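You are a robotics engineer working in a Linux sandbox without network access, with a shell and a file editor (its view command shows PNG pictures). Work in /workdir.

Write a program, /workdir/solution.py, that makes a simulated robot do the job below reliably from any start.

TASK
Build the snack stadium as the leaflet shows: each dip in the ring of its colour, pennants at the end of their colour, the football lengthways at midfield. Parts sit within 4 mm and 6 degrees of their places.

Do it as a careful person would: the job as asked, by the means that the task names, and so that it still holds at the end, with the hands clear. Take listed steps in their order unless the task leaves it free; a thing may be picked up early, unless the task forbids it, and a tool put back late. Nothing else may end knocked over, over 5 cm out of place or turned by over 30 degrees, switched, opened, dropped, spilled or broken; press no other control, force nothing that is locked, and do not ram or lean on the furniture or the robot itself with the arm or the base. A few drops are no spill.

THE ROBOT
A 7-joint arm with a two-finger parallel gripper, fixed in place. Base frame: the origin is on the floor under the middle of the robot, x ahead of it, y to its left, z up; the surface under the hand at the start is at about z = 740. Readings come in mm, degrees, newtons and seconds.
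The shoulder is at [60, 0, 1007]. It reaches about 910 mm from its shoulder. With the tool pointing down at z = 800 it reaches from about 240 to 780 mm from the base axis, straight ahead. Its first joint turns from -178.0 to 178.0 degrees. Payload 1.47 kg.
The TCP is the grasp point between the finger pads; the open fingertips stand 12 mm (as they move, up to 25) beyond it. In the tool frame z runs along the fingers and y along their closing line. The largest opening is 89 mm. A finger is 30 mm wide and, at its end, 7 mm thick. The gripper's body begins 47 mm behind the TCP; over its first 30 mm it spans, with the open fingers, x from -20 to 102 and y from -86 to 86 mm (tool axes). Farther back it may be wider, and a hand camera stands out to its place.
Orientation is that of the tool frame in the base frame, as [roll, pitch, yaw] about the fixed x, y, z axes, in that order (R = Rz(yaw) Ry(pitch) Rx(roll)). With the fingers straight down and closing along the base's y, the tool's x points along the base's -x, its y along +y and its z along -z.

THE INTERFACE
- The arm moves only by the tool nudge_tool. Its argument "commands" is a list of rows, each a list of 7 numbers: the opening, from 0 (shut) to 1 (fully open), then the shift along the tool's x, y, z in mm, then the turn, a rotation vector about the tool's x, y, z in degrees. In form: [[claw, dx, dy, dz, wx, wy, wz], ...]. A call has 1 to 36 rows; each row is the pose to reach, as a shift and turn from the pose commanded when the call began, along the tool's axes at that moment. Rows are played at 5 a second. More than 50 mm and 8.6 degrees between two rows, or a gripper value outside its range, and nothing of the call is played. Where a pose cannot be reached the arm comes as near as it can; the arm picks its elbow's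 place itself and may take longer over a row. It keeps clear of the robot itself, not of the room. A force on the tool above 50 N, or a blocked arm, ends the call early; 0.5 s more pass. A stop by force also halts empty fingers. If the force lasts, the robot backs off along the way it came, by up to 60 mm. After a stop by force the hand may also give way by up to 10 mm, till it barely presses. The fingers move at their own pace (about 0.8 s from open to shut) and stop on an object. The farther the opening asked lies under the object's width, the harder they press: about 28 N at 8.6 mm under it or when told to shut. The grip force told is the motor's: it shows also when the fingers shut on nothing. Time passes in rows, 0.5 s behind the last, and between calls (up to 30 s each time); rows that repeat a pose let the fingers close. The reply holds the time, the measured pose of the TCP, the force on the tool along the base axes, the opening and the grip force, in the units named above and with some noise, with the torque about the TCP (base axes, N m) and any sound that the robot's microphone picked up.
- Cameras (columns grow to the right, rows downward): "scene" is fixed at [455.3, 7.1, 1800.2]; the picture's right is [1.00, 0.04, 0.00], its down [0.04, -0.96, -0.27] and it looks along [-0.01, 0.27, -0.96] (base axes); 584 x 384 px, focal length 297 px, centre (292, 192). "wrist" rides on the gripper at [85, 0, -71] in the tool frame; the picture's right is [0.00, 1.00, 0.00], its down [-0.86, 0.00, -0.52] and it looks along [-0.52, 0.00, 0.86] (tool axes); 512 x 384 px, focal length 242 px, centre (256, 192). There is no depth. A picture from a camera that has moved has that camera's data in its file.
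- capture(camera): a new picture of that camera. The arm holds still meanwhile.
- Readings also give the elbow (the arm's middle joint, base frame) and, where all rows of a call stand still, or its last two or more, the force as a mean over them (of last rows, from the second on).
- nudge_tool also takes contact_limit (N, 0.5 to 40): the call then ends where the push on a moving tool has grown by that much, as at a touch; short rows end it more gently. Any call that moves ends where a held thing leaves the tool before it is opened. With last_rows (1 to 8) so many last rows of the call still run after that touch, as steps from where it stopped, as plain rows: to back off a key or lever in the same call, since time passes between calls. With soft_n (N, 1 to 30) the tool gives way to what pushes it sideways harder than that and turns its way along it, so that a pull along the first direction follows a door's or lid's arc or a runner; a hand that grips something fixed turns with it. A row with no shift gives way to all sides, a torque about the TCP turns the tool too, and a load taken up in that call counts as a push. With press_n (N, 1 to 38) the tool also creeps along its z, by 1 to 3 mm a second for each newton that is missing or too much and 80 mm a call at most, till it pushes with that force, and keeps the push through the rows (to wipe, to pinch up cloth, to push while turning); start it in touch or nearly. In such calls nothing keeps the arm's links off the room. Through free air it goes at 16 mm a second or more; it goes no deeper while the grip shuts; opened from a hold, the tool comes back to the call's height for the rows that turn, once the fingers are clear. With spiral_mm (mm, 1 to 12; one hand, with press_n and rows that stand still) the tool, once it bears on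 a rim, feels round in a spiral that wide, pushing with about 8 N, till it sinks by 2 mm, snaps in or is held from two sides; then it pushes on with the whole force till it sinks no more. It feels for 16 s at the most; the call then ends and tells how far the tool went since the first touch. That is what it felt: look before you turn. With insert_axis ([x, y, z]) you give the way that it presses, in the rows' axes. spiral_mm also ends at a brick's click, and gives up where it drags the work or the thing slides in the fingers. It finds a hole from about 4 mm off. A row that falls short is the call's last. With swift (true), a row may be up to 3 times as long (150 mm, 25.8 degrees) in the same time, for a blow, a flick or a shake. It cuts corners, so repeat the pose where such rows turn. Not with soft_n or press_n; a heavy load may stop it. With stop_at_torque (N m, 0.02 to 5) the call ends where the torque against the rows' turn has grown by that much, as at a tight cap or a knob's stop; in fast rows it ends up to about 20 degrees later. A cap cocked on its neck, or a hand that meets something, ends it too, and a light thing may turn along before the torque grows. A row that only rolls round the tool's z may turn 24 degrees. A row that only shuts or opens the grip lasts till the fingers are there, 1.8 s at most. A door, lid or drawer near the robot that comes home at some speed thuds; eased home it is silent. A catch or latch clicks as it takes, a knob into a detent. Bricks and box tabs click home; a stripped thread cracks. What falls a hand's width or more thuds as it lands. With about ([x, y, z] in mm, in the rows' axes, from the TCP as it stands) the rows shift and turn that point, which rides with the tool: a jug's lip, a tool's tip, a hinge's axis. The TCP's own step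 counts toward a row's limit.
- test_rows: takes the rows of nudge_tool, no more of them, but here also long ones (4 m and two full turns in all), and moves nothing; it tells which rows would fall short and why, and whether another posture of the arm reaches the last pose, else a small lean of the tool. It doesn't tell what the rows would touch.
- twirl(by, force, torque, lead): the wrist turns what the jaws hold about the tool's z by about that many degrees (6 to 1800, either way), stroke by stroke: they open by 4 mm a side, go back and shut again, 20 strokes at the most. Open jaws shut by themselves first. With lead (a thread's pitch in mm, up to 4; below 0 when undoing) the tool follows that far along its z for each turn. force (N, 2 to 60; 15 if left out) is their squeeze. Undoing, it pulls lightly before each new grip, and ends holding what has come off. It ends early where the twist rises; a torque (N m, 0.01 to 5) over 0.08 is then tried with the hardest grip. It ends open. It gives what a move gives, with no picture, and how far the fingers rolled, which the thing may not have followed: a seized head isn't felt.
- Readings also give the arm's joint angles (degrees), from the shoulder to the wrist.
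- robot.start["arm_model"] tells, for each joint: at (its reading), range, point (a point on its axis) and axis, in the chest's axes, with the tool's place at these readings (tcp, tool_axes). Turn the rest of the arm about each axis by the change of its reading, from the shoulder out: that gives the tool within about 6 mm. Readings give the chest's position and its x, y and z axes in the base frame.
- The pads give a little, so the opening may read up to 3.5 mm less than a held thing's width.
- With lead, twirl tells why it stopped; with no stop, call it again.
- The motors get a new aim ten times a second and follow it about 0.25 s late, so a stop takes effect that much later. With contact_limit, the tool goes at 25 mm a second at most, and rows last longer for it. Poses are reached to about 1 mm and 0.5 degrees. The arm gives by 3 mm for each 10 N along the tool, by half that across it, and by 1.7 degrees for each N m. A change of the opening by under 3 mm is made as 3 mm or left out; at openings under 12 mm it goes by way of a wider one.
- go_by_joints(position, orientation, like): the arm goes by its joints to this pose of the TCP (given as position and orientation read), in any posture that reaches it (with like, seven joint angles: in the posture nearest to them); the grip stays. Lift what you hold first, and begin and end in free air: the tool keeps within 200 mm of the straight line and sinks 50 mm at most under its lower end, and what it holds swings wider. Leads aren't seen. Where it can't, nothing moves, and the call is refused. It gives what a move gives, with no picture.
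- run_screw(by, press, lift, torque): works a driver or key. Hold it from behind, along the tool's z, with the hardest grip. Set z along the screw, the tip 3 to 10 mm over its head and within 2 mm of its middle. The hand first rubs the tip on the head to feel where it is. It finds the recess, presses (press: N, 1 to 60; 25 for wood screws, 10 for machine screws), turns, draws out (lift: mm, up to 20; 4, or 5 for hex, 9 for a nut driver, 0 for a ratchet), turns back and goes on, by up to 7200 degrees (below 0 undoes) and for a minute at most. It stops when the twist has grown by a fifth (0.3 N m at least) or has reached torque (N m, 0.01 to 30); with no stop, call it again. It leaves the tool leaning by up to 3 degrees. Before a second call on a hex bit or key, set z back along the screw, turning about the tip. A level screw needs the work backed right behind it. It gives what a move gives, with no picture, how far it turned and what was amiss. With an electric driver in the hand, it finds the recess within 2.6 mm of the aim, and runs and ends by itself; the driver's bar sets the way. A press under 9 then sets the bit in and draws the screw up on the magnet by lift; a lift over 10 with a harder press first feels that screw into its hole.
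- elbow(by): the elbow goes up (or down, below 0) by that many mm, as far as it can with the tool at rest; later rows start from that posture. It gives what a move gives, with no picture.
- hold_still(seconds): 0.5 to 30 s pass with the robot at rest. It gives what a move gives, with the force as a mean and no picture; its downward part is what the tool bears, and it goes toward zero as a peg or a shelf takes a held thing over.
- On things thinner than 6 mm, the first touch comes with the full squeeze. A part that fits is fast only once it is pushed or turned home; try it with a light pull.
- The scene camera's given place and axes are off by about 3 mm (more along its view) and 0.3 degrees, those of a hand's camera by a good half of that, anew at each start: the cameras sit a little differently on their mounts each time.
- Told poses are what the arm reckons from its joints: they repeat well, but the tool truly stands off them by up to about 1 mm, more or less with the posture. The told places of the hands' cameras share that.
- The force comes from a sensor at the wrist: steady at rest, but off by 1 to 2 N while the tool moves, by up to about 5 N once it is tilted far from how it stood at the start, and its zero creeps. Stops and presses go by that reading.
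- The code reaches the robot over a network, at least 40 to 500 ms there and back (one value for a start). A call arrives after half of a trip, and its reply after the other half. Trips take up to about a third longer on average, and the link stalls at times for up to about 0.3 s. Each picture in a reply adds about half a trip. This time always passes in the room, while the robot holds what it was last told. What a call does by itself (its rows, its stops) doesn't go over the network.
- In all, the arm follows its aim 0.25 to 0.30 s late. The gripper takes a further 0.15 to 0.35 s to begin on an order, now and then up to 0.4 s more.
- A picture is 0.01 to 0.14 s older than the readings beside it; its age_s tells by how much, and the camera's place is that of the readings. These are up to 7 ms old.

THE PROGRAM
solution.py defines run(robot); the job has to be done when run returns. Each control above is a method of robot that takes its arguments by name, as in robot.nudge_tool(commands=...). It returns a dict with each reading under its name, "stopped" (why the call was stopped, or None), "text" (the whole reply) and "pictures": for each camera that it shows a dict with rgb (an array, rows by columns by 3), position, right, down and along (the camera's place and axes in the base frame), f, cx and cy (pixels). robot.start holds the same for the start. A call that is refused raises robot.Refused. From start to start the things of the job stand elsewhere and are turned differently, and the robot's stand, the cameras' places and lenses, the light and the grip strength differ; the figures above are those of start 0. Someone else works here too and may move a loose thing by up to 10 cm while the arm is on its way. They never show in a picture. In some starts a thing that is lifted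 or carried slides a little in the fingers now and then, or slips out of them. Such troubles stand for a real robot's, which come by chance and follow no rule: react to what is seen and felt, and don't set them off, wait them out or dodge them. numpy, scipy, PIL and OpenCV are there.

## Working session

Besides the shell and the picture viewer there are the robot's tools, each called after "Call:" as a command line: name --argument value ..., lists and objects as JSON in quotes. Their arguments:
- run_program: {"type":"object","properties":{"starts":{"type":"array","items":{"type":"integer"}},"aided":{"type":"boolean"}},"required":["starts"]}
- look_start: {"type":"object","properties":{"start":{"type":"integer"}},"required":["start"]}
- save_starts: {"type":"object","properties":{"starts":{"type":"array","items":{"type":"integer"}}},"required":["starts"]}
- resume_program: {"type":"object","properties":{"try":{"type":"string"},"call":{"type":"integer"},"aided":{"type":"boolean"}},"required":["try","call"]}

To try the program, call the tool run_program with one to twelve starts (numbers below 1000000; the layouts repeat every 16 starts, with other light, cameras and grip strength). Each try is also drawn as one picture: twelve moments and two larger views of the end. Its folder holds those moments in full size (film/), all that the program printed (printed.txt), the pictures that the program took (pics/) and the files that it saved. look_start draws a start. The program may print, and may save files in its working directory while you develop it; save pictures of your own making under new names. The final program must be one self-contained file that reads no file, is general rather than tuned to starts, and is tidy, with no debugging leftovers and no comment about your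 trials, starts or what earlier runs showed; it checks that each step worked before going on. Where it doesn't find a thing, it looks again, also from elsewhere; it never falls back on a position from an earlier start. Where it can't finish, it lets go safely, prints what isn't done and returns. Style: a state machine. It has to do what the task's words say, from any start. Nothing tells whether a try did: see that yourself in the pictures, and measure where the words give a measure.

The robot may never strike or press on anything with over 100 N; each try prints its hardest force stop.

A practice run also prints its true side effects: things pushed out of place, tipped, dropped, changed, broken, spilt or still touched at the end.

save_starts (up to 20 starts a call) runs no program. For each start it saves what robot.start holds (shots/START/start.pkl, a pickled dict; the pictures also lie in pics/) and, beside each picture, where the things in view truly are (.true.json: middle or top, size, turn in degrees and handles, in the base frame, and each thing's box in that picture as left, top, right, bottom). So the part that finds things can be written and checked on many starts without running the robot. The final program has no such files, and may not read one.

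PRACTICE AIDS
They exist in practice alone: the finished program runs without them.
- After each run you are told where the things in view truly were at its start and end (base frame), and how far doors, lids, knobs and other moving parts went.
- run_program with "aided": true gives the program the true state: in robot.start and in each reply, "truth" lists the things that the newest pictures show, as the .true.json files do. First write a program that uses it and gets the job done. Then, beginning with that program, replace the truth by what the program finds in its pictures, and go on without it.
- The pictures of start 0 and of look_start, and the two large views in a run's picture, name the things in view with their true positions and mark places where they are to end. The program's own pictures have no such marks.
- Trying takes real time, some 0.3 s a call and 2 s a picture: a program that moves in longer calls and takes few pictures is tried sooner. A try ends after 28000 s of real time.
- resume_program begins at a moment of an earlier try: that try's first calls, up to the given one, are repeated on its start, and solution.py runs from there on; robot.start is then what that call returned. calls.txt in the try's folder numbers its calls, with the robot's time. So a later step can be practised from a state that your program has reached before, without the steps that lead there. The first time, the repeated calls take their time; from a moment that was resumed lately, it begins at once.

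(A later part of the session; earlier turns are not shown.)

```bash
cd /workdir && cat src/e_hunt.py src/e_world.py src/f_arm.py
```

```text
# ---------------------------------------------------------------- finding a part that has tumbled

VIEWPOINTS = unit(np.array([(np.sqrt(1 - z * z) * np.cos(2.4 * k), np.sqrt(1 - z * z) * np.sin(2.4 * k), z)
                            for k, z in enumerate(np.linspace(-0.995, 0.995, 200))], np.float32))
EDGE_POINTS, COAT_POINTS = 40, 24


@lru_cache(None)
def aspects(shape):
    """What shows of the thing from each of the viewpoints: edge points, the same moved along their edges, and coated spots."""
    random, points, coats = np.random.default_rng(0), [], []
    for direction in VIEWPOINTS:
        eye = shape.middle[:3, 3] + 330 * direction
        edges, along = shape.outline(eye)
        shown = np.flatnonzero(~hidden(edges, eye, [(shape, np.eye(4))], -0.2) & (abs(along @ direction) < 0.9))
        shown = shown[np.linspace(0, len(shown) - 1, EDGE_POINTS).astype(int)]
        around = unit(np.cross(direction, np.eye(3)))[:, None] * np.array([-1.5, 1.5])[:, None]
        inner = np.all([hidden(shape.skin + side - 200 * direction, eye + 1e4 * direction, [(shape, np.eye(4))], 0) for side in around.reshape(-1, 3)], 0)
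        front = ~hidden(shape.skin, eye, [(shape, np.eye(4))], -0.2)
        weights = front * (0.05 + inner)
        spots = shape.skin[random.choice(len(weights), COAT_POINTS, p=weights / weights.sum())]
        points.append(np.r_[edges[shown], edges[shown] + along[shown], spots])
        coats.append(np.searchsorted(list(shape.coats.values())[1:], spots[:, 2]))
    return np.pad(points, ((0, 0), (0, 0), (0, 1)), constant_values=1).transpose(0, 2, 1).astype(np.float32), np.array(coats)


class Hunt:
    """Rates many poses of one thing at once, by its edges and its coats in several pictures."""

    def __init__(self, shape, pictures, known, terrain):
        self.shape, self.pictures, self.terrain, self.layers = shape, pictures, terrain, []
        corners = shape.corners[ConvexHull(shape.corners).vertices]
        self.probes = np.r_[corners[::len(corners) // 25 + 1], shape.skin[::len(shape.skin) // 25 + 1]]
        for picture in pictures:
            free = picture.clear.copy()
            for other, at in known:
                for corners, _ in other.solids:
                    if apply(inv(picture.camera) @ at, corners)[:, 2].min() > 20:
                        cv2.fillConvexPoly(free, cv2.convexHull(picture.project(apply(at, corners)).round().astype(np.int32)), 0)
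            free = cv2.erode(free, np.ones((3, 3)))
            tensor = edge_tensor(picture.image)
            edges = tensor[..., :2] * (free / (cv2.GaussianBlur(tensor[..., 2], (0, 0), 1) + 150))[..., None]
            coats = [likeness(picture.tints, paint) * free for paint in shape.coats]
            self.layers.append(np.dstack([free, edges, *coats]).astype(np.float32))

    def focus(self, blur):
        self.maps = [cv2.GaussianBlur(layers, (0, 0), blur).reshape(-1, layers.shape[2]) for layers in self.layers]

    def rate(self, poses):
        points, coats = aspects(self.shape)
        poses, n = poses.astype(np.float32), EDGE_POINTS
        middles = (poses @ self.shape.middle[:, 3].astype(np.float32))[:, :3]
        edge, coat, seen = np.zeros((3, len(poses)), np.float32)
        for picture, maps in zip(self.pictures, self.maps):
            aspect = (((picture.eye.astype(np.float32) - middles)[:, None] @ poses[:, :3, :3])[:, 0] @ VIEWPOINTS.T).argmax(1)
            q = (picture.lens @ inv(picture.camera)[:3]).astype(np.float32) @ poses @ points[aspect]
            u, v = (q[:, k] / np.maximum(q[:, 2], 1) for k in (0, 1))
            du, dv = u[:, n:2 * n] - u[:, :n], v[:, n:2 * n] - v[:, :n]
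            height, width = picture.clear.shape
            cells = ((v + 0.5).clip(0, height - 1).astype(np.int32) * width + (u + 0.5).clip(0, width - 1).astype(np.int32)) * maps.shape[1]
            free, cosine, sine = (maps.take(cells[:, :n] + k) for k in range(3))
            edge += (((dv * dv - du * du) * cosine - 2 * du * dv * sine) / (du * du + dv * dv + 1e-6)).mean(1)
            coat += maps.take(cells[:, 2 * n:] + 3 + coats[aspect]).mean(1)
            seen += free.mean(1)
        return edge.clip(0) * (coat + 0.05 * seen) / (seen + 1) ** 2

    def scattered(self, random, count, point, spread):
        """Poses all round the point: lying on the table, or dropped in any turn onto what stands there."""
        rests, chances = self.shape.rests
        askew = random.random(count) < 0.45
        steps = np.zeros((count, 6))
        steps[:, :2], steps[:, 5] = point[:2] + random.normal(0, spread, (count, 2)), random.uniform(-180, 180, count)
        poses = twists(steps) @ rests[random.choice(len(rests), count, p=chances)]
        poses[askew] = poses[askew] @ twists(random.normal(0, 1, (askew.sum(), 6)) * (0, 0, 0, 30, 30, 30))
        poses = poses @ inv(self.shape.middle)
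        on_table, on_top = (-gaps.min(1) for gaps in self.clearances(poses))
        poses[:, 2, 3] += on_table + (on_top - on_table) * random.uniform(-0.7, 1.7, count).clip(0, 1)
        return poses

    def clearances(self, poses):
        """How high points of the thing are over the table, and over what stands on it."""
        points = self.probes @ poses[:, :3, :3].transpose(0, 2, 1) + poses[:, None, :3, 3]
        i, j = np.moveaxis(self.terrain.cells(points), -1, 0)
        return points[..., 2] - self.terrain.floor, points[..., 2] - self.terrain.maps[0][i, j] + 1

    def worth(self, poses):
        """The rating, less for poses that sink into the table or hang over everything."""
        over_table, over_all = (gaps.min(1) for gaps in self.clearances(poses))
        return self.rate(poses) / (1 + (over_table.clip(None, 0) / 4) ** 2 + (over_all.clip(0) / 12) ** 2)

    def candidates(self, point, spread, most=12):
        """Distinct likely poses near the point: the best of many random ones, each bettered by small random steps."""
        random, middle = np.random.default_rng(len(self.pictures)), self.shape.middle
        size = norm(apply(inv(middle), self.shape.corners), axis=1).max()
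        poses = np.concatenate([self.scattered(random, 10000, point, spread) for _ in range(5 + int(spread / 4))])
        for blur, count, stride, rounds in ((2.5, 4000, 4, 12), (1.8, 1200, 3, 25), (1.0, 300, 1.5, 40)):
            self.focus(blur)
            scores = np.concatenate([self.worth(part) for part in np.array_split(poses, len(poses) // 4000 + 1)])
            best = np.argsort(-scores)[:count]
            poses, scores = poses[best], scores[best]
            for _ in range(rounds):
                steps = random.normal(0, stride, (count, 6)) * (random.random((count, 6)) < 0.5) * np.repeat([1, 90 / size], 3)
                tried = poses @ middle @ twists(steps) @ inv(middle)
                tried_scores = self.worth(tried)
                better = tried_scores > scores
                poses[better], scores[better] = tried[better], tried_scores[better]
        chosen = []
        for at in poses[np.argsort(-scores)]:
            if len(chosen) < most and all(self.shape.unlike(at, other) > 4 for other in chosen):
                chosen.append(at)
        return chosen
# ---------------------------------------------------------------- what stands where

NOMINAL_TABLE = 740.0
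ON_TABLE = (4, 4, 0.6, 0.15, 0.15, 5)


class Thing:
    """One thing. Its pose is kept relative to the board once it stands on it, and is None while it is lost."""

    def __init__(self, kind):
        self.kind, self.shape = kind, kind.shape
        self.base = self.local = self.last_seen = self.slot = None
        self.unsure = False

    @property
    def at(self):
        return self.local if self.base is None or self.local is None else self.base.last_seen @ self.local

    @property
    def seen(self):
        return self.last_seen if self.at is None else self.at

    @property
    def centre(self):
        return self.seen[:3] @ self.shape.middle[:, 3]

    @property
    def tumbled(self):
        return self.at[2, 2] < np.cos(np.radians(9))

    def put(self, at, base=None, unsure=False):
        self.base, self.last_seen, self.unsure = base, at, unsure
        self.local = at if base is None else inv(base.last_seen) @ at

    def lose(self):
        self.last_seen = self.seen
        self.base = self.local = self.slot = None
        self.unsure = False


class Terrain:
    """The height of everything on the table, grown by each of three margins."""

    CELL, HALF, MARGINS = 2, 800, (2, 6, 14)

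    def __init__(self, bodies, middle, floor):
        self.corner, self.floor = middle[:2] - self.HALF, floor
        heights = np.zeros((2 * self.HALF // self.CELL,) * 2, np.float32)
        for shape, at in bodies:
            for corners, planes in shape.solids:
                cells = self.cells(apply(at, corners))
                grid = lattice(*(range(low, high + 1) for low, high in zip(cells.min(0), cells.max(0))))
                planes = planes @ inv(at)
                slack = 1.0 - (grid * self.CELL + self.corner) @ planes[:, :2].T - planes[:, 3]
                rising = planes[:, 2] > -1e-3
                top = (slack[:, rising] / planes[rising, 2].clip(1e-3)).min(1)
                foot = (slack[:, ~rising] / planes[~rising, 2]).max(1, initial=-1e9)
                keep = top > np.maximum(foot, floor)
                np.maximum.at(heights, tuple(grid[keep].astype(int).T), top[keep] - 1.0)
        self.maps = [np.maximum(cv2.dilate(heights, cv2.getStructuringElement(cv2.MORPH_ELLIPSE, (margin + 1,) * 2)) + margin, floor + 1)
                     for margin in self.MARGINS]

    def cells(self, points):
        return np.round((points[..., :2] - self.corner) / self.CELL).astype(int).clip(0, 2 * self.HALF // self.CELL - 1)

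    def rise(self, points):
        """How far the points would have to rise to keep each margin."""
        i, j = self.cells(points).T
        return [(heights[i, j] - points[:, 2]).max() for heights in self.maps]


class World:
    def __init__(self, slots, middle):
        self.middle, self.ground = middle, shift(*middle)
        self.board, self.rack, self.footprints = Thing(BOARD), [], []
        kinds = sorted((slot.kind for slot in slots), key=lambda kind: -np.ptp(kind.shape.corners, axis=0).max())
        self.things = [self.board, Thing(LEAFLET), Thing(HOLDER)] + [Thing(kind) for kind in kinds]

    @property
    def table(self):
        return self.ground[2, 3]

    def level(self, T, height=0.0):
        """The pose, set upright at this height over the table."""
        T = inv(self.ground) @ T
        return self.ground @ flat(T[0, 3], T[1, 3], height, bearing(T[:3, 0]))

    def standing(self, thing, at):
        """The nearest pose in which the thing stands upright on the table, on the board or as it is supplied."""
        return self.level(at, min((0, DECK, thing.kind.stands), key=lambda z: abs(self.table + z - at[2, 3])))

    def bodies(self, *without):
        return self.rack + [(thing.shape, thing.at) for thing in self.things if thing.at is not None and thing not in without]

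    def terrain(self, *without):
        ghosts = [(thing.shape, thing.last_seen) for thing in self.lost() if thing.last_seen is not None and thing not in without]
        return Terrain(self.bodies(*without) + ghosts, self.middle, self.table)

    def inland(self, points):
        """How far the points lie within the part of the table that is known to be there: that between the things found on it."""
        sides = ConvexHull(np.concatenate(self.footprints)[:, :2]).equations
        return -(points[..., :2] @ sides[:, :2].T + sides[:, 2]).max(-1)

    def free_spots(self, terrain, shoulder, most=6):
        """Roomy spots within easy reach, each with a cost."""
        grid = self.middle[:2] + lattice(span(-600, 600, 15), span(-600, 600, 15))
        grid = grid[self.inland(grid) > 25]
        empty = (terrain.maps[0] < self.table + 1.5).astype(np.uint8)
        room = terrain.CELL * cv2.distanceTransform(empty, cv2.DIST_L2, 5)[tuple(terrain.cells(grid).T)]
        costs = 0.06 * (100 - room).clip(0) + 0.015 * (abs(norm(grid - shoulder[:2], axis=1) - 470) - 70).clip(0)
        spots = []
        for i in np.argsort(costs):
            if len(spots) < most and all(norm(grid[i] - spot) > 70 for _, spot in spots):
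                spots.append((costs[i], grid[i]))
        return spots

    def lost(self):
        return [thing for thing in self.things if thing.at is None]

    def overlaps(self, shape, at):
        points = apply(at, shape.skin[::3])
        return any((other.depth(apply(inv(there), points)) > -2).mean() > 0.35 for other, there in self.bodies())

    def measure(self, thing, start, pictures, spread=ON_TABLE, reaches=(5, 3, 2, 1.5, 1.5), prior=None):
        """Fit the thing in the pictures; returns the fit and how well its paint matches there."""
        others = self.bodies(thing)
        found = fit(thing.shape, start, pictures, spread, others, reaches=reaches, prior=prior)
        if found.support < 0.75 and found.count >= 25 and 2 <= spread[0] <= 5:
            moves = start @ scatter(x=2 * spread[0], y=2 * spread[1], yaw=4 * bool(thing.kind.period)) @ inv(start)
            start = seek(thing.shape, start if prior is None else prior, pictures, moves, others)
            other = fit(thing.shape, start, pictures, spread, others, reaches=(2.5, 1.5, 1.5))
            found = other if other.support > found.support + 0.1 else found
        return found, paint_match(thing.shape, found.at, pictures, others)

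    def find(self, things, pictures, middle, half):
        """Search the pictures for these lost things, within a square around middle."""
        sweeps = {}
        for kind in dict.fromkeys(thing.kind for thing in things):
            wanted = [thing for thing in things if thing.kind is kind]
            sweep = sweeps.setdefault(kind.cell, Sweep(pictures, middle, half, kind.cell))
            rest = flat(0, 0, self.table + kind.stands, bearing(self.middle) - 90 - kind.period / 2)
            spread = ON_TABLE if kind.cell < 4 else (16, 16, 3, 0.6, 0.6, 20)
            ranked = []
            for score, start in sweep.candidates(kind.shape, rest, kind.period, 2 * len(wanted) + 4):
                if self.overlaps(kind.shape, start):
                    continue
                start = self.level(start, kind.stands)
                if kind in PENNANTS.values():
                    start = max((start @ turn("z", yaw) for yaw in range(0, 360, 10)),
                                key=lambda T: paint_match(kind.shape, T, pictures))
                found, paint = self.measure(wanted[0], start, pictures, spread, (kind.cell + 2, 4, 3, 2, 1.5))
                if found.support > 0.42 * kind.faint and found.support * paint > 0.19 * kind.faint:
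                    ranked.append((score * found.support * paint, found.at))
            for _, at in sorted(ranked, key=lambda entry: -entry[0]):
                if wanted and not self.overlaps(kind.shape, at):
                    wanted.pop().put(self.level(at, kind.stands))
                    self.footprints.append(apply(at, kind.shape.corners[kind.shape.corners[:, 2] < 3] if kind not in WALLS else [(0, 0, 0)]))
                    if kind in WALLS and len(self.rack) < 4:
                        self.rack.append((RACK_BAY, self.level(at)))

    def hunt(self, thing, pictures, point, spread, guess=None):
        """The thing's pose around the point, however it lies, or None. A guess settles what the marks leave open."""
        shape, others = thing.shape, self.bodies(thing)
        known = [(other.shape, other.at) for other in self.things
                 if other.at is not None and other is not thing and other.kind not in (BOARD, HOLDER)]
        hunt = Hunt(shape, pictures, known, self.terrain(thing))

        def best_of(starts):
            fits = [fit(shape, start, pictures, (4, 4, 4, 5, 5, 5), others, start @ shape.middle, (3, 2, 1.5, 1.5)) for start in starts]
            worths = hunt.worth(np.array([found.at for found in fits]))
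            return max(zip(fits, worths), key=lambda pair: pair[0].support ** 3 * pair[1] * min(pair[0].count, 300))

        found, _ = best_of(hunt.candidates(point, spread) + ([] if guess is None else [guess]))
        lengthways = np.eye(3)[np.ptp(shape.corners, axis=0).argmax()]
        found, worth = best_of([found.at @ shift(*mm * lengthways) for mm in (-8, -4, 0, 4, 8)])
        if found.support < 0.5 or found.count < 60 or worth < 0.07 or self.inland(found.at[:3, 3]) < -250:
            return None
        twins = found.at @ np.array(thing.kind.twins)
        marks = np.array([mark_match(shape, at, pictures, others) for at in twins])
        if thing.kind in WALLS and np.ptp(marks) < 0.15:
            return None
        at = twins[np.argmax(marks + (0 if guess is None else 0.05 * twins[:, :3, 2] @ guess[:3, 2]))]
        standing, over_table = self.standing(thing, at), apply(inv(self.ground) @ at, shape.corners)[:, 2].min()
        return standing if max(gap(standing, at)) < 4 else raised(at, -over_table * (over_table < 2))

    def anchor(self, picture):
        """Correct the picture's camera pose by where the board shows in it."""
        found, _ = self.measure(self.board, self.board.at, [picture], (2, 2, 0.3, 0.1, 0.1, 0.5))
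        if found.support > 0.5:
            picture.camera = self.board.at @ inv(found.at) @ picture.camera

    def unmoved(self, thing, pictures):
        """Whether the pictures fail to show that the thing has left its place."""
        found = fit(thing.shape, thing.at, pictures, (1.5, 1.5, 1, 0.3, 0.3, 1.5), self.bodies(thing), reaches=(2.5, 1.5))
        return found.count < 25 or found.support > 0.45

    def confirm(self, thing, pictures):
        """Refresh where the thing stands. False where the pictures show that it is gone, None where they can't tell."""
        standing = self.standing(thing, thing.at)
        if thing.base is not None:
            found, paint = self.measure(thing, thing.at, pictures, (0.6, 0.6, 0.3, 0.2, 0.2, 1.5), (2.5, 1.5, 1.5))
        elif max(gap(standing, thing.at)) < 4 or not thing.kind.grips:
            found, paint = self.measure(thing, thing.at, pictures, prior=standing)
        else:
            found, paint = fit(thing.shape, thing.at, pictures, (1, 1, 0.3, 0.5, 0.5, 1), self.bodies(thing), shift(*thing.centre)), 1
        if found.count < 25:
            return None
        if found.support < 0.4:
            return False if found.support < 0.25 or paint < 0.3 else None
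        thing.put(found.at, thing.base)
        return True
# ---------------------------------------------------------------- the arm

FULL_OPENING = 89.0
WRIST_BEHIND, WRIST_ASIDE, ARM_LENGTH = 247.0, 76.0, 648.0


class Interrupted(Exception):
    """A move ended before its goal."""


def eased(curve, mm, degrees):
    """Poses along curve(0..1) that start and end gently and lie no farther apart than this."""
    probes = [curve(s) for s in np.linspace(0, 1, 17)]
    steps = np.array([gap(a, b) for a, b in zip(probes, probes[1:])]) / (mm, degrees)
    way = np.r_[0, np.cumsum(steps.max(1) + 1e-6)]
    t = np.linspace(0, 1, int(np.ceil(1.5 * way[-1])) + 1)[1:]
    return [curve(s) for s in np.interp(way[-1] * (t - np.sin(2 * np.pi * t) / (4 * np.pi)), way, np.linspace(0, 1, 17))]


def straight(start, goal, mm=30, degrees=6):
    step = untwist(inv(start) @ goal)
    return eased(lambda s: start @ twist(s * step), mm, degrees)


def spaced(start, poses):
    """The poses, with more between those that lie too far apart for a row."""
    result = []
    for a, b in zip([start] + poses, poses):
        step = untwist(inv(a) @ b)
        count = int(max(norm(step[:3]) / 47, norm(step[3:]) / 7.7)) + 1
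        result += [a @ twist(step * (k + 1) / count) for k in range(count)]
    return result


class Arm:
    def __init__(self, robot):
        self.robot = robot
        self.read(robot.start)
        self.aim, self.claw, self.idle = self.at, self.opening, self.force
        self.shoulder = robot.start["chest position"] + np.array(robot.start["arm_model"]["point"][1]) @ np.array(robot.start["chest axes"])
        self.told_mount = inv(self.at) @ told_camera(robot.start["pictures"]["wrist"])
        self.mount = np.eye(4)

    def read(self, reply):
        self.at = pose(reply["position"], Rotation.from_euler("xyz", reply["orientation"], degrees=True).as_matrix())
        self.opening, self.stopped, self.joints = reply["opening"], reply["stopped"], reply["joint angles"]
        self.force, self.torque = np.array(reply["ft_force"]), np.array(reply["ft_torque"])

    def rows(self, poses):
        """The poses as rows from the aim; their rotation vectors run on smoothly past a half turn."""
        steps = [np.zeros(6)]
        for T in poses:
            step = untwist(inv(self.aim) @ T)
            other = np.r_[step[:3], step[3:] - 360 * unit(step[3:])]
            steps.append(min(step, other, key=lambda option: norm(option - steps[-1])))
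        return [[float(np.clip(self.claw / FULL_OPENING, 0, 1)), *step.tolist()] for step in steps[1:]]

    def play(self, poses, touch=None):
        """Run through the poses. Returns whether a push of touch newtons ended the move."""
        limits, poses = {} if touch is None else {"contact_limit": touch}, spaced(self.aim, poses)
        while poses:
            count = next((i for i, T in enumerate(poses[:36]) if i and gap(self.aim, T)[1] > 165), 36)
            part, poses = poses[:count], poses[count:]
            self.read(self.robot.nudge_tool(commands=self.rows(part), **limits))
            if touch and "as much as was asked" in (self.stopped or ""):
                way = [a @ twist(s * untwist(inv(a) @ b)) for a, b in zip([self.aim] + part, part) for s in np.linspace(0, 1, 16)]
                self.aim = min(way, key=lambda T: np.hypot(*gap(T, self.at)))
                return True
            distance, angle = gap(self.at, part[-1])
            if self.stopped or distance > 8 or angle > 3:
                self.aim = self.at
                raise Interrupted(self.stopped or "the arm fell short")
            self.aim = part[-1]
        return False

    def press(self, newtons, seconds):
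        """Creep straight down till the push is this strong, and give way to what pushes sideways."""
        rows = self.rows([self.aim] * int(min(5 * seconds, 36)))
        self.read(self.robot.nudge_tool(commands=rows, press_n=max(1.0, float(newtons + self.idle[2])), insert_axis=(-self.aim[2, :3]).tolist(),
                                        soft_n=1 + min(float(norm(self.idle[:2])), 5)))
        self.aim = self.at

    def settle(self, poses):
        """Run through the poses in free air and come to rest; the reading then trims the reckoned aim."""
        self.play(poses + poses[-1:] * 3)
        error, self.idle = untwist(inv(self.aim) @ self.at), self.force
        self.aim = self.aim @ twist(error * (1.0 if norm(error[:3]) > 1.5 else 0.4))

    def rest(self):
        self.play([self.aim] * 3)

    def set_jaws(self, opening):
        self.claw = opening
        self.play([self.aim] * 4)

    @property
    def wound(self):
        """Whether upper arm or forearm have rolled far over, or the wrist has bent the other way."""
        return abs(self.joints[2]) > 60 or abs(self.joints[4]) > 90 or self.joints[5] < 0

    def straighten(self, goal):
        """Go by the joints to the goal, into the plain posture."""
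        angles = Rotation.from_matrix(goal[:3, :3]).as_euler("xyz", degrees=True)
        like = [float(self.polar(goal)[0]), -15, 0, 115, 0, 80, 0]
        self.read(self.robot.go_by_joints(position=goal[:3, 3].tolist(), orientation=angles.tolist(), like=like))
        self.aim = self.at

    def look(self):
        """A wrist picture, placed by the hand's own reading so that what is seen and what is done agree."""
        shot = self.robot.capture(camera="wrist")["pictures"]["wrist"]
        tool = pose(self.at[:3, 3], (told_camera(shot) @ inv(self.told_mount))[:3, :3])
        return Picture(shot, tool @ self.told_mount @ self.mount, tool, self.opening)

    def polar(self, T):
        """Azimuth, radius and height about the shoulder, spin from the outward direction, and the hand's lean."""
        hand, offset = T @ FLIP, T[:3, 3] - self.shoulder
        lean = swing(hand[2, :3], UP)
        spin = wrap(bearing((hand @ inv(lean))[:3, 0]) - bearing(offset))
        return np.r_[bearing(offset), norm(offset[:2]), T[2, 3], spin, untwist(lean)[3:5]]

    def unpolar(self, q):
        return flat(*self.shoulder[:2], q[2], q[0]) @ flat(q[1], 0, 0, q[3]) @ twist(np.r_[0, 0, 0, q[4:], 0]) @ FLIP

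    def slack(self, T):
        """How much reach is to spare at this pose."""
        d = apply(inv(T), self.shoulder) + (0, 0, WRIST_BEHIND)
        return ARM_LENGTH - np.hypot(d[2], norm(d[:2]) - WRIST_ASIDE)

    def wrist_room(self, T):
        """How much room is to spare between the wrist and the robot's own column."""
        return (apply(T, (0, 0, -WRIST_BEHIND)) - self.shoulder)[:2] @ unit((T[:3, 3] - self.shoulder)[:2]) - 150

    def route(self, start, goal, terrain, points, lowest, margin=8, pace=42):
        """Up, round the shoulder and down, so that the points (tool frame) pass over everything."""
        a, b = self.polar(start), self.polar(goal)
        s = np.linspace(0, 1, 41)
        needs = []
        for q in a + np.outer(s, b - a):
            placed = apply(self.unpolar(q), points)
            needs.append(q[2] + max(0, terrain.rise(placed)[-1] + margin, lowest - placed[:, 2].min()))
        needs = np.maximum(needs, np.maximum(np.r_[needs[1:], 0], np.r_[0, needs[:-1]]))
        heights = np.minimum(np.maximum.accumulate(needs), np.maximum.accumulate(needs[::-1])[::-1])
        heights = (heights - abs(s - s[:, None]) * max(gap(start, goal)[0], 100)).max(1)

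        def over(t):
            q = a + t * (b - a)
            q[2] = np.interp(t, s, heights)
            return self.unpolar(q)

        return straight(start, over(0), 0.7 * pace) + eased(over, pace, 7.5) + straight(over(1), goal, 0.7 * pace)

    def reaches(self, poses):
        """Whether the robot says that it can follow these poses."""
        chosen = [poses[round(i)] for i in np.linspace(0, len(poses) - 1, min(36, len(poses)))]
        try:
            return not self.robot.test_rows(commands=self.rows(chosen)).get("would fall short")
        except self.robot.Refused:
            return False
```

```bash
cd /workdir && cat src/g_plan.py
```

```text
# ---------------------------------------------------------------- choosing a grip

FACINGS = [turn("y", angle) @ turn("z", spin) for angle in range(0, 360, 15) for spin in (0, 180)]


@dataclass
class Stance:
    """How the hand stands to a thing: which of the thing's like sides it faces, its lean, and its opening."""
    cost: float
    turned: np.ndarray
    lean: np.ndarray
    opening: float
    back: float = 0             # how far the open hand has to draw back along its fingers before it can rise


@dataclass
class Plan:
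    cost: float
    thing: Thing
    slot: Slot
    grip: Grip
    pick: Stance
    place: Stance
    rest: np.ndarray = None     # where the part is to be put down, if not in its seat


def level(tool):
    return tool[2, 2] > -0.1


def hand_rise(terrain, tool, opening):
    """How far the hand would have to rise to keep each margin. A level hand is only used with the wrist bulging upward."""
    points = apply(tool, hand_shape(round(opening)).skin)
    if level(tool):
        points[-len(WRIST):, 2] = points[-len(WRIST):, 2].clip(tool[2, 3] - 55)
    return terrain.rise(points)


def crowding(terrain, tool, grip, opening):
    """The cost of having the hand here, both open and shut; infinite where it would touch something."""
    rise = np.max([hand_rise(terrain, tool, w) for w in (opening, grip.width)], 0)
    return np.inf if rise[0] > 0 else 4.0 * (rise[1] > 0) + 1.0 * (rise[2] > 0)


def slant(tool):
    """The cost of holding the hand this far from upright."""
    degrees = np.degrees(np.arccos(np.clip(-tool[2, 2], -1, 1)))
    return 0.004 * max(0, degrees - 35) ** 2 if degrees < 94 else np.inf


def stances(arm, terrain, at, turns, grip, leans=(0,)):
    """The two best ways to have this grip on a thing at this pose, which may be turned in any of these ways."""
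    options = []
    for turned in turns:
        for angle in leans if slant(at @ turned @ grip.tool) < np.inf else ():
            lean = about(PADS, turn("x", angle))
            tool = at @ turned @ grip.tool @ lean
            slack = min(arm.slack(tool), arm.slack(shift(0, 0, 130) @ tool))
            if level(tool) and tool[:2, 2] @ unit(tool[:2, 3] - arm.shoulder[:2]) > 0.7:
                break
            if slack < 8:
                continue
            _, radius, _, spin, *_ = arm.polar(tool)
            if abs(spin) < 170 and arm.wrist_room(tool) > -40:
                cost = slant(tool) + 0.6 * abs(angle) + 0.08 * max(0, 35 - slack) + 0.05 * max(0, -arm.wrist_room(tool))
                cost += 0.004 * abs(spin) + 0.08 * max(0, abs(spin) - np.interp(radius, [200, 320], [40, 125]))
                openings = [min(grip.width + room + 0.6 * abs(angle), FULL_OPENING) for room in (20, 14, 9)]
                options.append(min((Stance(cost + 0.8 * i + crowding(terrain, tool, grip, opening), turned, lean, opening)
                                    for i, opening in enumerate(openings)), key=lambda stance: stance.cost))
            break
    return sorted((stance for stance in options if stance.cost < np.inf), key=lambda stance: stance.cost)[:2]


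def grazes(shape, held, opening, margin):
    """Whether the hand comes this near to a part that stands so in the tool frame."""
    return hand_shape(round(opening)).depth(apply(held, shape.skin)).max() > -margin


def drawn_back(terrain, shape, at, tool, opening):
    """How far the open hand has to draw back along its fingers before it can rise clear of the part; None if it can't."""
    for back in range(0, 90, 8):
        T = tool @ shift(0, 0, -back)
        if grazes(shape, inv(T) @ at, opening, 1) or hand_rise(terrain, T, opening)[0] > 0:
            return None
        if not any(grazes(shape, inv(raised(T, mm)) @ at, opening, 3) for mm in range(8, 200, 6)):
            return back
    return None


def plans(arm, world, thing, slots):
    """Ways to take the thing to one of the slots with one of its own grips."""
    terrain, kind = world.terrain(thing), thing.kind
    for grip in kind.grips:
        picks = stances(arm, terrain, thing.at, kind.turns, grip, (0, 4, -4, 8, -8, 12, -12, 16, -16))
        for slot in slots if picks else ():
            for pick, place in product(picks, stances(arm, terrain, world.board.at @ slot.seat, kind.turns, grip)):
                yield Plan(grip.cost + pick.cost + place.cost, thing, slot, grip, pick, place)


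def makeshift_grips(terrain, thing):
    """Every pinch from every side, with as much of the pads on the part as the fingertips' room allows."""
    for turned, pinch in product(thing.kind.turns, thing.kind.pinches):
        at, tip = thing.at @ turned, fingertip(pinch.width)
        slope, tips = abs((at @ pinch.line)[2, 1]), lattice([-15, 15], np.outer((1, -1), pinch.width / 2 + np.array([0, 7])).ravel(), [tip])
        for facing in FACINGS if slope < 0.65 else ():
            rising, skew = (at @ pinch.line @ facing)[2, :3], pinch.skew * facing[2, :3] * np.sign(facing[2, 2])
            for share in (0, 0.4, 0.65, 0.8, 0.9) if rising[2] < -0.25 else ():
                tool = pinch.line @ facing @ shift(*skew) @ shift(15 * share * np.clip(4 * rising[0], -1, 1), 0, 11 * (1 - share) - tip)
                if terrain.rise(apply(at @ tool, tips))[0] <= 0:
                    yield turned, Grip(tool, pinch.width, pinch.cost + 10 * slope + 4 * share, True)


def perches(arm, world, terrain, kind, slots):
    """A wall can be laid across a tower's top, where a level hand gets at both its faces beside the tower."""
    onward = sorted(((grip.cost + place.cost, grip) for grip, slot in product(kind.grips, slots) if abs(grip.tool[0, 3]) > 26
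                     for place in stances(arm, terrain, world.board.at @ slot.seat, kind.turns, grip)[:1]), key=lambda pair: pair[0])
    distinct = list({grip: cost for cost, grip in reversed(onward)}.items())[:-9:-1]
    for _, lying in ON_FACE:
        places = []
        for (x, y), yaw, along in product(CORNERS, range(0, 360, 18), (10, -10)):
            at = world.board.at @ flat(x, y, DECK + TOWER_HEIGHT + 4, yaw) @ shift(along, 0, 0) @ lying @ inv(kind.shape.middle)
            if terrain.rise(apply(raised(at, 2), kind.shape.skin))[0] <= 0:
                costs = (cost + pick.cost for grip, cost in distinct for pick in stances(arm, terrain, at, kind.turns, grip))
                places += [(0.7 * cost, at, None) for cost in islice(costs, 1)]
        yield 0, places


def resting_places(arm, world, terrain, kind, slots):
    """Groups of (cost, pose, slot) in which a part may be put down; each comes with the regrips that it leaves to do."""
    if kind in WALLS:
        yield from perches(arm, world, terrain, kind, slots)
    if kind in PENNANTS.values():
        yield 0, [(3.0 * bool(yaw), world.board.at @ slot.seat @ turn("z", yaw), slot) for slot in slots for yaw in range(0, 360, 20)]
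    spots = world.free_spots(terrain, arm.shoulder)
    for regrips, lying in kind.rests:
        lying = lying @ inv(kind.shape.middle)
        poses = [(cost, world.level(flat(*spot, 0, yaw), -apply(lying, kind.shape.corners)[:, 2].min()) @ lying)
                 for cost, spot in spots for yaw in range(0, 360, 30)]
        yield regrips, [(cost + 4 * max(0, at[:2, 2] @ unit(at[:2, 3] - arm.shoulder[:2])), at, None) for cost, at in poses]


def rightings(arm, world, thing, slots):
    """Ways to take a part that lies anyhow, and to put it down so that it is nearer to standing; the likeliest come first."""
    terrain, kind, freshest = world.terrain(thing), thing.kind, min(slots, key=lambda slot: slot.attempts)
    groups = [(regrips, [place for place in places if terrain.rise(apply(raised(place[1], 2), kind.shape.skin))[0] <= 0 or place[2]])
              for regrips, places in resting_places(arm, world, terrain, kind, slots)]
    options = [(8 + 12 * regrips + grip.cost + 5 * abs((places[0][1] @ grip.tool)[2, 1]), turned, grip, places)
               for turned, grip in makeshift_grips(terrain, thing) for regrips, places in groups if places]
    options = [(cost + slant(thing.at @ turned @ grip.tool) + slant(places[0][1] @ grip.tool), cost, turned, grip, places)
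               for cost, turned, grip, places in options]
    for guess, cost, turned, grip, places in sorted(options, key=lambda option: option[0]):
        lowest = apply(places[0][1] @ grip.tool, hand_shape(round(grip.width)).corners)[:, 2].min()
        picks = stances(arm, terrain, thing.at, [turned], grip) if guess < np.inf and lowest > world.table + 1 else []
        from_camera = norm(apply(inv(grip.tool), kind.shape.skin) - arm.told_mount[:3, 3], axis=1).min()
        if picks and from_camera > 22 and not grazes(kind.shape, inv(grip.tool), grip.width + 4, 0.5):
            found = []
            for extra, at, slot in places:
                seat = at if slot is None else world.board.at @ slot.seat
                found += [Plan(cost + picks[0].cost + extra + place.cost, thing, slot or freshest, grip, picks[0], place, None if slot else at)
                          for place in stances(arm, terrain, seat, [inv(seat) @ at], grip)]
            yield from sorted(found, key=lambda plan: plan.cost)[:3]
```

```bash
cd /workdir && sed -n 1,330p src/h_job.py
```

```text
# ---------------------------------------------------------------- the job

OVER_ALL, CARRY_HEIGHT = 128.0, 40.0
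ALL_ROUND = ((-100, (-5, 10)), (-45, (55, 42, -5)), (0, (-5, 10, 35)), (45, (55, 42, -5)), (100, (-5, 10)))
FROM_ABOVE = tuple((spin, (20, 35, 0)) for spin in (-100, -35, 35, 100))
MOST_ATTEMPTS = 8
MOST_MISHAPS = 20


class State(Enum):
    SURVEY = auto()
    CALIBRATE = auto()
    LOCATE = auto()
    CHOOSE = auto()
    UNWIND = auto()
    SEARCH = auto()
    EXAMINE = auto()
    APPROACH = auto()
    GRASP = auto()
    CARRY = auto()
    ALIGN = auto()
    INSERT = auto()
    RELEASE = auto()
    VERIFY = auto()
    RECOVER = auto()
    SET_DOWN = auto()
    INSPECT = auto()
    FINISH = auto()
    END = auto()


class Job:
    def __init__(self, robot):
        self.arm = Arm(robot)
        self.slots = leaflet_steps()
        scene = told_camera(robot.start["pictures"]["scene"])
        middle = apply(scene, (0, 0, (NOMINAL_TABLE - scene[2, 3]) / scene[2, 2]))
        self.world = World(self.slots, middle)
        self.plan = self.held = self.source = self.home = None
        self.surveys = self.searches = self.inspections = self.mishaps = self.tries = 0
        self.calibrated, self.pictures, self.failed_picks, self.lain = False, [], [], []

    def work(self, state=State.SURVEY):
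        while state is not State.END:
            try:
                state = getattr(self, state.name.lower())()
            except (Interrupted, self.arm.robot.Refused) as reason:
                print("Interrupted in {}: {}".format(state.name, reason))
                self.mishaps += 1
                if state in (State.APPROACH, State.GRASP):
                    self.failed_picks.append(self.pick_pose())
                state = State.RECOVER if self.mishaps < MOST_MISHAPS else State.FINISH if self.mishaps < MOST_MISHAPS + 3 else State.END
        self.report()

    # ---- helpers

    @property
    def at_home(self):
        return self.home is not None and max(gap(self.arm.aim, self.home)) < 10

    def open_slots(self):
        return [slot for slot in self.slots if not any(thing.slot is slot for thing in self.world.things)]

    def bulk(self):
        """Points on the hand and on what it holds, in the tool frame."""
        points = hand_shape(round(max(self.arm.claw, self.arm.opening))).skin
        return points if self.held is None else np.r_[points, apply(self.held, self.plan.thing.shape.skin)]

    def terrain(self):
        return self.world.terrain(*([] if self.held is None else [self.plan.thing]))

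    def headroom(self):
        """How high over the table to move: low with a load, unless something stands unseen."""
        return OVER_ALL if self.held is None or self.world.lost() else CARRY_HEIGHT

    def margin(self):
        return 8 + (0 if self.held is None else self.plan.thing.kind.sag)

    def above(self, T, terrain):
        """The pose, raised till hand and load are over everything."""
        points = apply(T, self.bulk())
        return raised(T, max(0, terrain.rise(points)[-1] + self.margin(), self.world.table + self.headroom() - points[:, 2].min()))

    def way_to(self, goal, over=None):
        terrain, lowest = self.terrain(), self.world.table + (over or self.headroom())
        return self.arm.route(self.arm.aim, self.above(goal, terrain), terrain, self.bulk(), lowest, self.margin(), 42 if self.held is None else 25)

    def travel(self, goal, over=None):
        self.arm.settle(self.way_to(goal, over))

    def lower(self, goal, touch=5):
        """Go straight to the goal where nothing should be in the way."""
        if self.arm.play(straight(self.arm.aim, goal, 12), touch):
            raise Interrupted("something is in the way")
        self.arm.settle([goal])

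    def view(self, point, spin, tilt, distance):
        """A tool pose from which the wrist camera sees the point clear of the fingers."""
        heading = bearing(point - self.arm.shoulder) + spin
        tool = flat(*point, heading) @ FLIP @ turn("y", tilt)
        return tool @ shift(*-self.arm.told_mount[:3, 3] - distance * unit(np.array([-0.4, 0, 0.92])))

    def look_around(self, point, distance, views=ALL_ROUND):
        """Pictures of the point from those of the views that the arm can take."""
        arm, pictures = self.arm, []
        arm.set_jaws(FULL_OPENING)
        for spin, tilts in sorted(views, reverse=bool(arm.polar(arm.aim)[3] > 0)):
            for tilt in tilts:
                way = self.way_to(self.view(point, spin, tilt, distance))
                if arm.slack(way[-1]) > 5 and arm.wrist_room(way[-1]) > 0 and arm.reaches(way):
                    arm.settle(way)
                    pictures.append(arm.look())
                    break
        return pictures

    def watch(self, picture, point):
        """Check the board and the loose things around the point; what is gone becomes lost."""
        for thing in self.world.things:
            wanted = thing.at is not None and thing.base is None and thing.kind is not LEAFLET
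            if wanted and not (self.held is not None and thing is self.plan.thing):
                near = norm(apply(thing.at, thing.shape.corners)[:, :2] - point[:2], axis=1).min() < 170
                if near and (thing is self.plan.thing or not self.world.unmoved(thing, [picture])):
                    if self.world.confirm(thing, [picture]) is False:
                        thing.lose()

    def pick_pose(self, plan=None):
        plan = plan or self.plan
        return plan.thing.seen @ plan.pick.turned @ plan.grip.tool @ plan.pick.lean

    def options(self, things, slots):
        """Plans in the order in which to try them: a part that has tumbled comes first, and what has been tried late."""
        arm, world = self.arm, self.world

        def cost(plan):
            failed = sum(max(gap(T, self.pick_pose(plan))) < 10 for T in self.failed_picks)
            futile = 0 if plan.rest is None else sum(plan.thing.shape.unlike(T, plan.rest) < 25 for T in self.lain + [plan.thing.at])
            return plan.cost + 3 * plan.slot.attempts + 6 * failed + 10 * futile

        def ranked(*sources):
            return sorted(chain(*sources), key=cost)

        seats = {thing: [slot for slot in slots if slot.kind is thing.kind] for thing in things}
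        for thing in things:
            if thing.tumbled:
                yield from ranked(plans(arm, world, thing, seats[thing]), islice(rightings(arm, world, thing, seats[thing]), 60))[:60]
        upright = [thing for thing in things if not thing.tumbled]
        yield from ranked(*(plans(arm, world, thing, seats[thing]) for thing in upright))[:25]
        for thing in upright:
            yield from ranked(islice(rightings(arm, world, thing, seats[thing]), 30))

    def feasible(self):
        """Whether the hand gets round the part at both ends of the plan, and the arm can follow."""
        arm, world, plan = self.arm, self.world, self.plan
        terrain, shape = world.terrain(plan.thing), plan.thing.shape
        pick, place = self.pick_pose(), self.target() @ plan.grip.tool
        if plan.grip.makeshift or plan.thing.tumbled:
            plan.pick.back = drawn_back(terrain, shape, plan.thing.at, pick, plan.pick.opening)
        if plan.grip.makeshift:
            plan.place.back = drawn_back(terrain, shape, self.target(), place, plan.place.opening)
        if plan.pick.back is None or plan.place.back is None:
            return False
        hand, lowest = hand_shape(round(plan.pick.opening)).skin, world.table + OVER_ALL
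        return arm.reaches(arm.route(arm.aim, pick, terrain, hand, lowest) + arm.route(pick, place, terrain, hand, lowest))

    def built_in(self, kind, point):
        """The part of this kind that sits nearest to the point."""
        placed = [thing for thing in self.world.things if thing.kind is kind and thing.slot]
        return min(placed, key=lambda thing: norm(thing.at[:2, 3] - point[:2]))

    def bearers(self):
        """The parts that are to take the held one."""
        kind, seat = self.plan.slot.kind, self.world.board.at @ self.plan.slot.seat
        if kind in WALLS:
            return [self.built_in(TOWER, apply(seat, (x, 0, 0))) for x in (-130, 130)]
        if kind is SCOREBOARD:
            return [self.built_in(LONG_WALL, seat[:3, 3])]
        return [self.built_in(TOWER, seat[:3, 3])] if kind in PENNANTS.values() else []

    def target(self):
        """Where the held part is to end, going by where its bearers really stand."""
        if self.plan.rest is not None:
            return self.plan.rest @ self.plan.place.turned
        kind, seat = self.plan.slot.kind, self.world.board.at @ self.plan.slot.seat
        bearers = [inv(seat) @ thing.at for thing in self.bearers()]
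        if kind in WALLS:
            a, b = (min(apply(T, circle(11, TOWER_HEIGHT, n=4)), key=lambda p: abs(p[0])) for T in bearers)
            seat = seat @ flat(*(a + b)[:2] / 2, 0, bearing(b - a))
        elif kind is SCOREBOARD:
            seat = seat @ shift(0, apply(bearers[0], (0, 0, WALL_HEIGHT))[1], 0)
        elif bearers:
            seat = seat @ shift(*apply(bearers[0], (0, 0, TOWER_HEIGHT))[:2], 0)
        return seat @ self.plan.place.turned

    def place_pose(self, height=0.0):
        return raised(self.target(), height) @ inv(self.held)

    def misplacement(self, thing, slot):
        """How far (mm, degrees) the thing's middle is from where it should be."""
        seat, middle = self.world.board.at @ slot.seat, thing.shape.middle
        turns = thing.kind.turns if thing.kind.period else [turn("z", bearing((inv(seat) @ thing.at)[:3, 0]))]
        return min((gap(seat @ turned @ middle, thing.at @ middle) for turned in turns), key=lambda errors: errors[1])

    def book(self, thing):
        """Count the thing as built in if it sits in an open seat."""
        for slot in self.open_slots():
            distance, angle = self.misplacement(thing, slot)
            if slot.kind is thing.kind and distance < thing.kind.tolerance and angle < 4:
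                thing.put(thing.at, self.world.board)
                thing.slot = slot

    def gripping(self):
        return abs(self.arm.opening - self.plan.grip.width) < 3 + 1.5 * self.plan.grip.makeshift

    def check_grip(self):
        if not self.gripping():
            raise Interrupted("the {} is not in the hand".format(self.plan.thing.kind.name))

    def measure_held(self, picture):
        """Correct the part's place in the hand where it has slid or twisted. A wall, seen edge on, shows only a long slide."""
        kind, expected = self.plan.thing.kind, picture.tool @ self.held
        if kind in WALLS:
            frame = pose(apply(picture.tool, PADS), expected[:3, :3])
            found = fit(kind.shape, expected, [picture], (0.3, 1, 15, 0.1, 0.1, 1), frame=frame, reaches=(3, 2, 1.5, 1.5, 1, 1))
            slide = (inv(expected) @ found.at)[2, 3]
            if slide < -13 and not self.plan.grip.makeshift:
                self.held = self.held @ shift(0, 0, slide + 3)
        elif self.tries == 0:
            highest = (7 if kind in DIPS.values() else 1) - (self.plan.grip.tool @ self.held)[2, 3]
            frame, sunk = shift(*expected[:3, 3]), seek(kind.shape, expected, [picture], raised(scatter(z=15), highest - 15))
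            kept, slid = (fit(kind.shape, start, [picture], (0.4, 0.4, z, 0.2, 0.2, kind.wobble), frame=frame, reaches=(2.5, 1.5, 1.5))
                          for start, z in ((expected, 0.4), (sunk, 1.5)))
            has_slid = slid.support > max(kept.support + 0.08, 0.35) and abs(slid.at[2, 3] - expected[2, 3]) > 2.5
            step = untwist(inv(expected) @ (slid if has_slid else kept).at)
            self.held = self.held @ flat(0, 0, step[2] * has_slid, step[5] * (abs(step[5]) > 1.5))
        if self.plan.grip.makeshift or self.tries and kind not in WALLS:
            kept, found = (fit(kind.shape, picture.tool @ self.held, [picture], spread, frame=picture.tool @ shift(*PADS))
                           for spread in ((0.1,) * 6, (1.5, 0.4, 1.5, 1, 5, 1)))
            self.held = inv(picture.tool) @ found.at if found.support > max(0.5, kept.support + 0.03) else self.held
        self.plan.thing.put(picture.tool @ self.held)

    def feel_for_floor(self):
        """Bring the fingertips as low beside a thin part as what it lies on allows."""
        arm = self.arm
        arm.set_jaws(self.plan.grip.width + 5)
        arm.play(straight(arm.aim, raised(arm.aim, -5), 1.5) + [raised(arm.aim, -5)] * 2, touch=2.5)
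        arm.play([raised(arm.aim, 1.6)] * 3)

    def give_up_part(self):
        """Turn the plan into one that returns the held part to where it was taken from."""
        plan = self.plan
        plan.rest, plan.place, self.tries = self.source @ inv(plan.pick.turned), plan.pick, 0
        return State.CARRY

    # ---- states

    def survey(self):
        """Look the whole table over, from other places each time, for whatever is lost."""
        arm, world = self.arm, self.world
        self.surveys += 1
        offset = (0, 9, -9)[self.surveys % 3 - 1]
        side = np.sign(arm.polar(arm.aim)[0] - bearing(world.middle - arm.shoulder))
        stations = [(450, 33, 415, a) for a in (40, 13, -13, -40)] + [(640, 33, 415, a) for a in (-46, -23)]
        stations += [(805, 62, 525, -12), (640, 33, 415, 0), (805, 62, 525, 12), (640, 33, 415, 23), (640, 33, 415, 46)]
        arm.set_jaws(FULL_OPENING)
        self.pictures = []
        for radius, tilt, distance, azimuth in stations:
            spot = flat(*arm.shoulder[:2], world.table, bearing(world.middle - arm.shoulder) + side * azimuth + offset)
            self.travel(self.view(apply(spot, (radius, 0, 0)), 0, tilt, distance), over=275)
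            self.pictures.append(arm.look())
        if self.calibrated:
            return State.LOCATE
        world.find([thing for thing in world.lost() if thing.kind in (BOARD, LEAFLET)], self.pictures, world.middle, 600)
        if world.board.at is not None:
            return State.CALIBRATE
        return State.SURVEY if self.surveys < 4 else State.FINISH

    def calibrate(self):
        """Learn the wrist camera's true mount and the table's plane from views of the board."""
        arm, world = self.arm, self.world
        pictures, fits = [], []
        for spin, tilt, distance in ((-130, 0, 255), (-45, 22, 225), (45, 0, 255), (130, 22, 225), (0, 10, 225)):
            self.travel(self.view(apply(world.board.at, (0, 0, DECK)), spin, tilt, distance))
            pictures.append(arm.look())
            fits.append(world.measure(world.board, world.board.at, pictures[-1:], (5, 5, 5, 1, 1, 2))[0])
            if fits[-1].support < 0.5:
                world.board.lose()
                return State.SURVEY if self.surveys < 4 else State.FINISH
        arm.mount, world.ground = calibrate(pictures, fits)
        world.board.put(world.ground)
        self.pictures += pictures
        for picture in self.pictures:
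            picture.camera = picture.camera @ arm.mount
        self.calibrated = True
        return State.LOCATE

    def locate(self):
        """Find in the survey's pictures whatever is lost."""
        world = self.world
        for thing in world.things:
            if thing.at is not None and thing.base is None and world.confirm(thing, self.pictures) is False:
                thing.lose()
        world.find(world.lost(), self.pictures, world.middle, 600)
        if world.lost() and self.surveys < 2 or world.board.at is None and self.surveys < 4:
            return State.SURVEY
        for thing in world.lost():
            found = world.hunt(thing, self.pictures, world.middle, 250) if thing.kind.grips and world.board.at is not None else None
            if found is not None:
                thing.put(found, unsure=True)
        return State.FINISH if world.board.at is None else State.CHOOSE

    def search(self):
        """Look for a lost thing around where it was, standing or lying, and then everywhere."""
        world = self.world
        self.searches += 1
        thing = next(thing for thing in world.lost() if thing.last_seen is not None)
        point = np.r_[thing.centre[:2], world.table]
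        pictures = self.look_around(point, 330)
        before, thing.last_seen = thing.last_seen, None
        world.find(world.lost(), pictures, point, 150 + norm(thing.shape.corners, axis=1).max())
        for spread in (70, 170) if thing.kind.grips else ():
            found = world.hunt(thing, pictures, point, spread, before if thing.at is None else thing.at)
            if found is not None:
                thing.put(found, unsure=True)
                break
        return State.SURVEY if thing.at is None else State.CHOOSE

    def examine(self):
        """Look closely, also at its ends, how a part lies that was found again or put down by the way."""
        world = self.world
        thing = next(thing for thing in world.things if thing.unsure)
```

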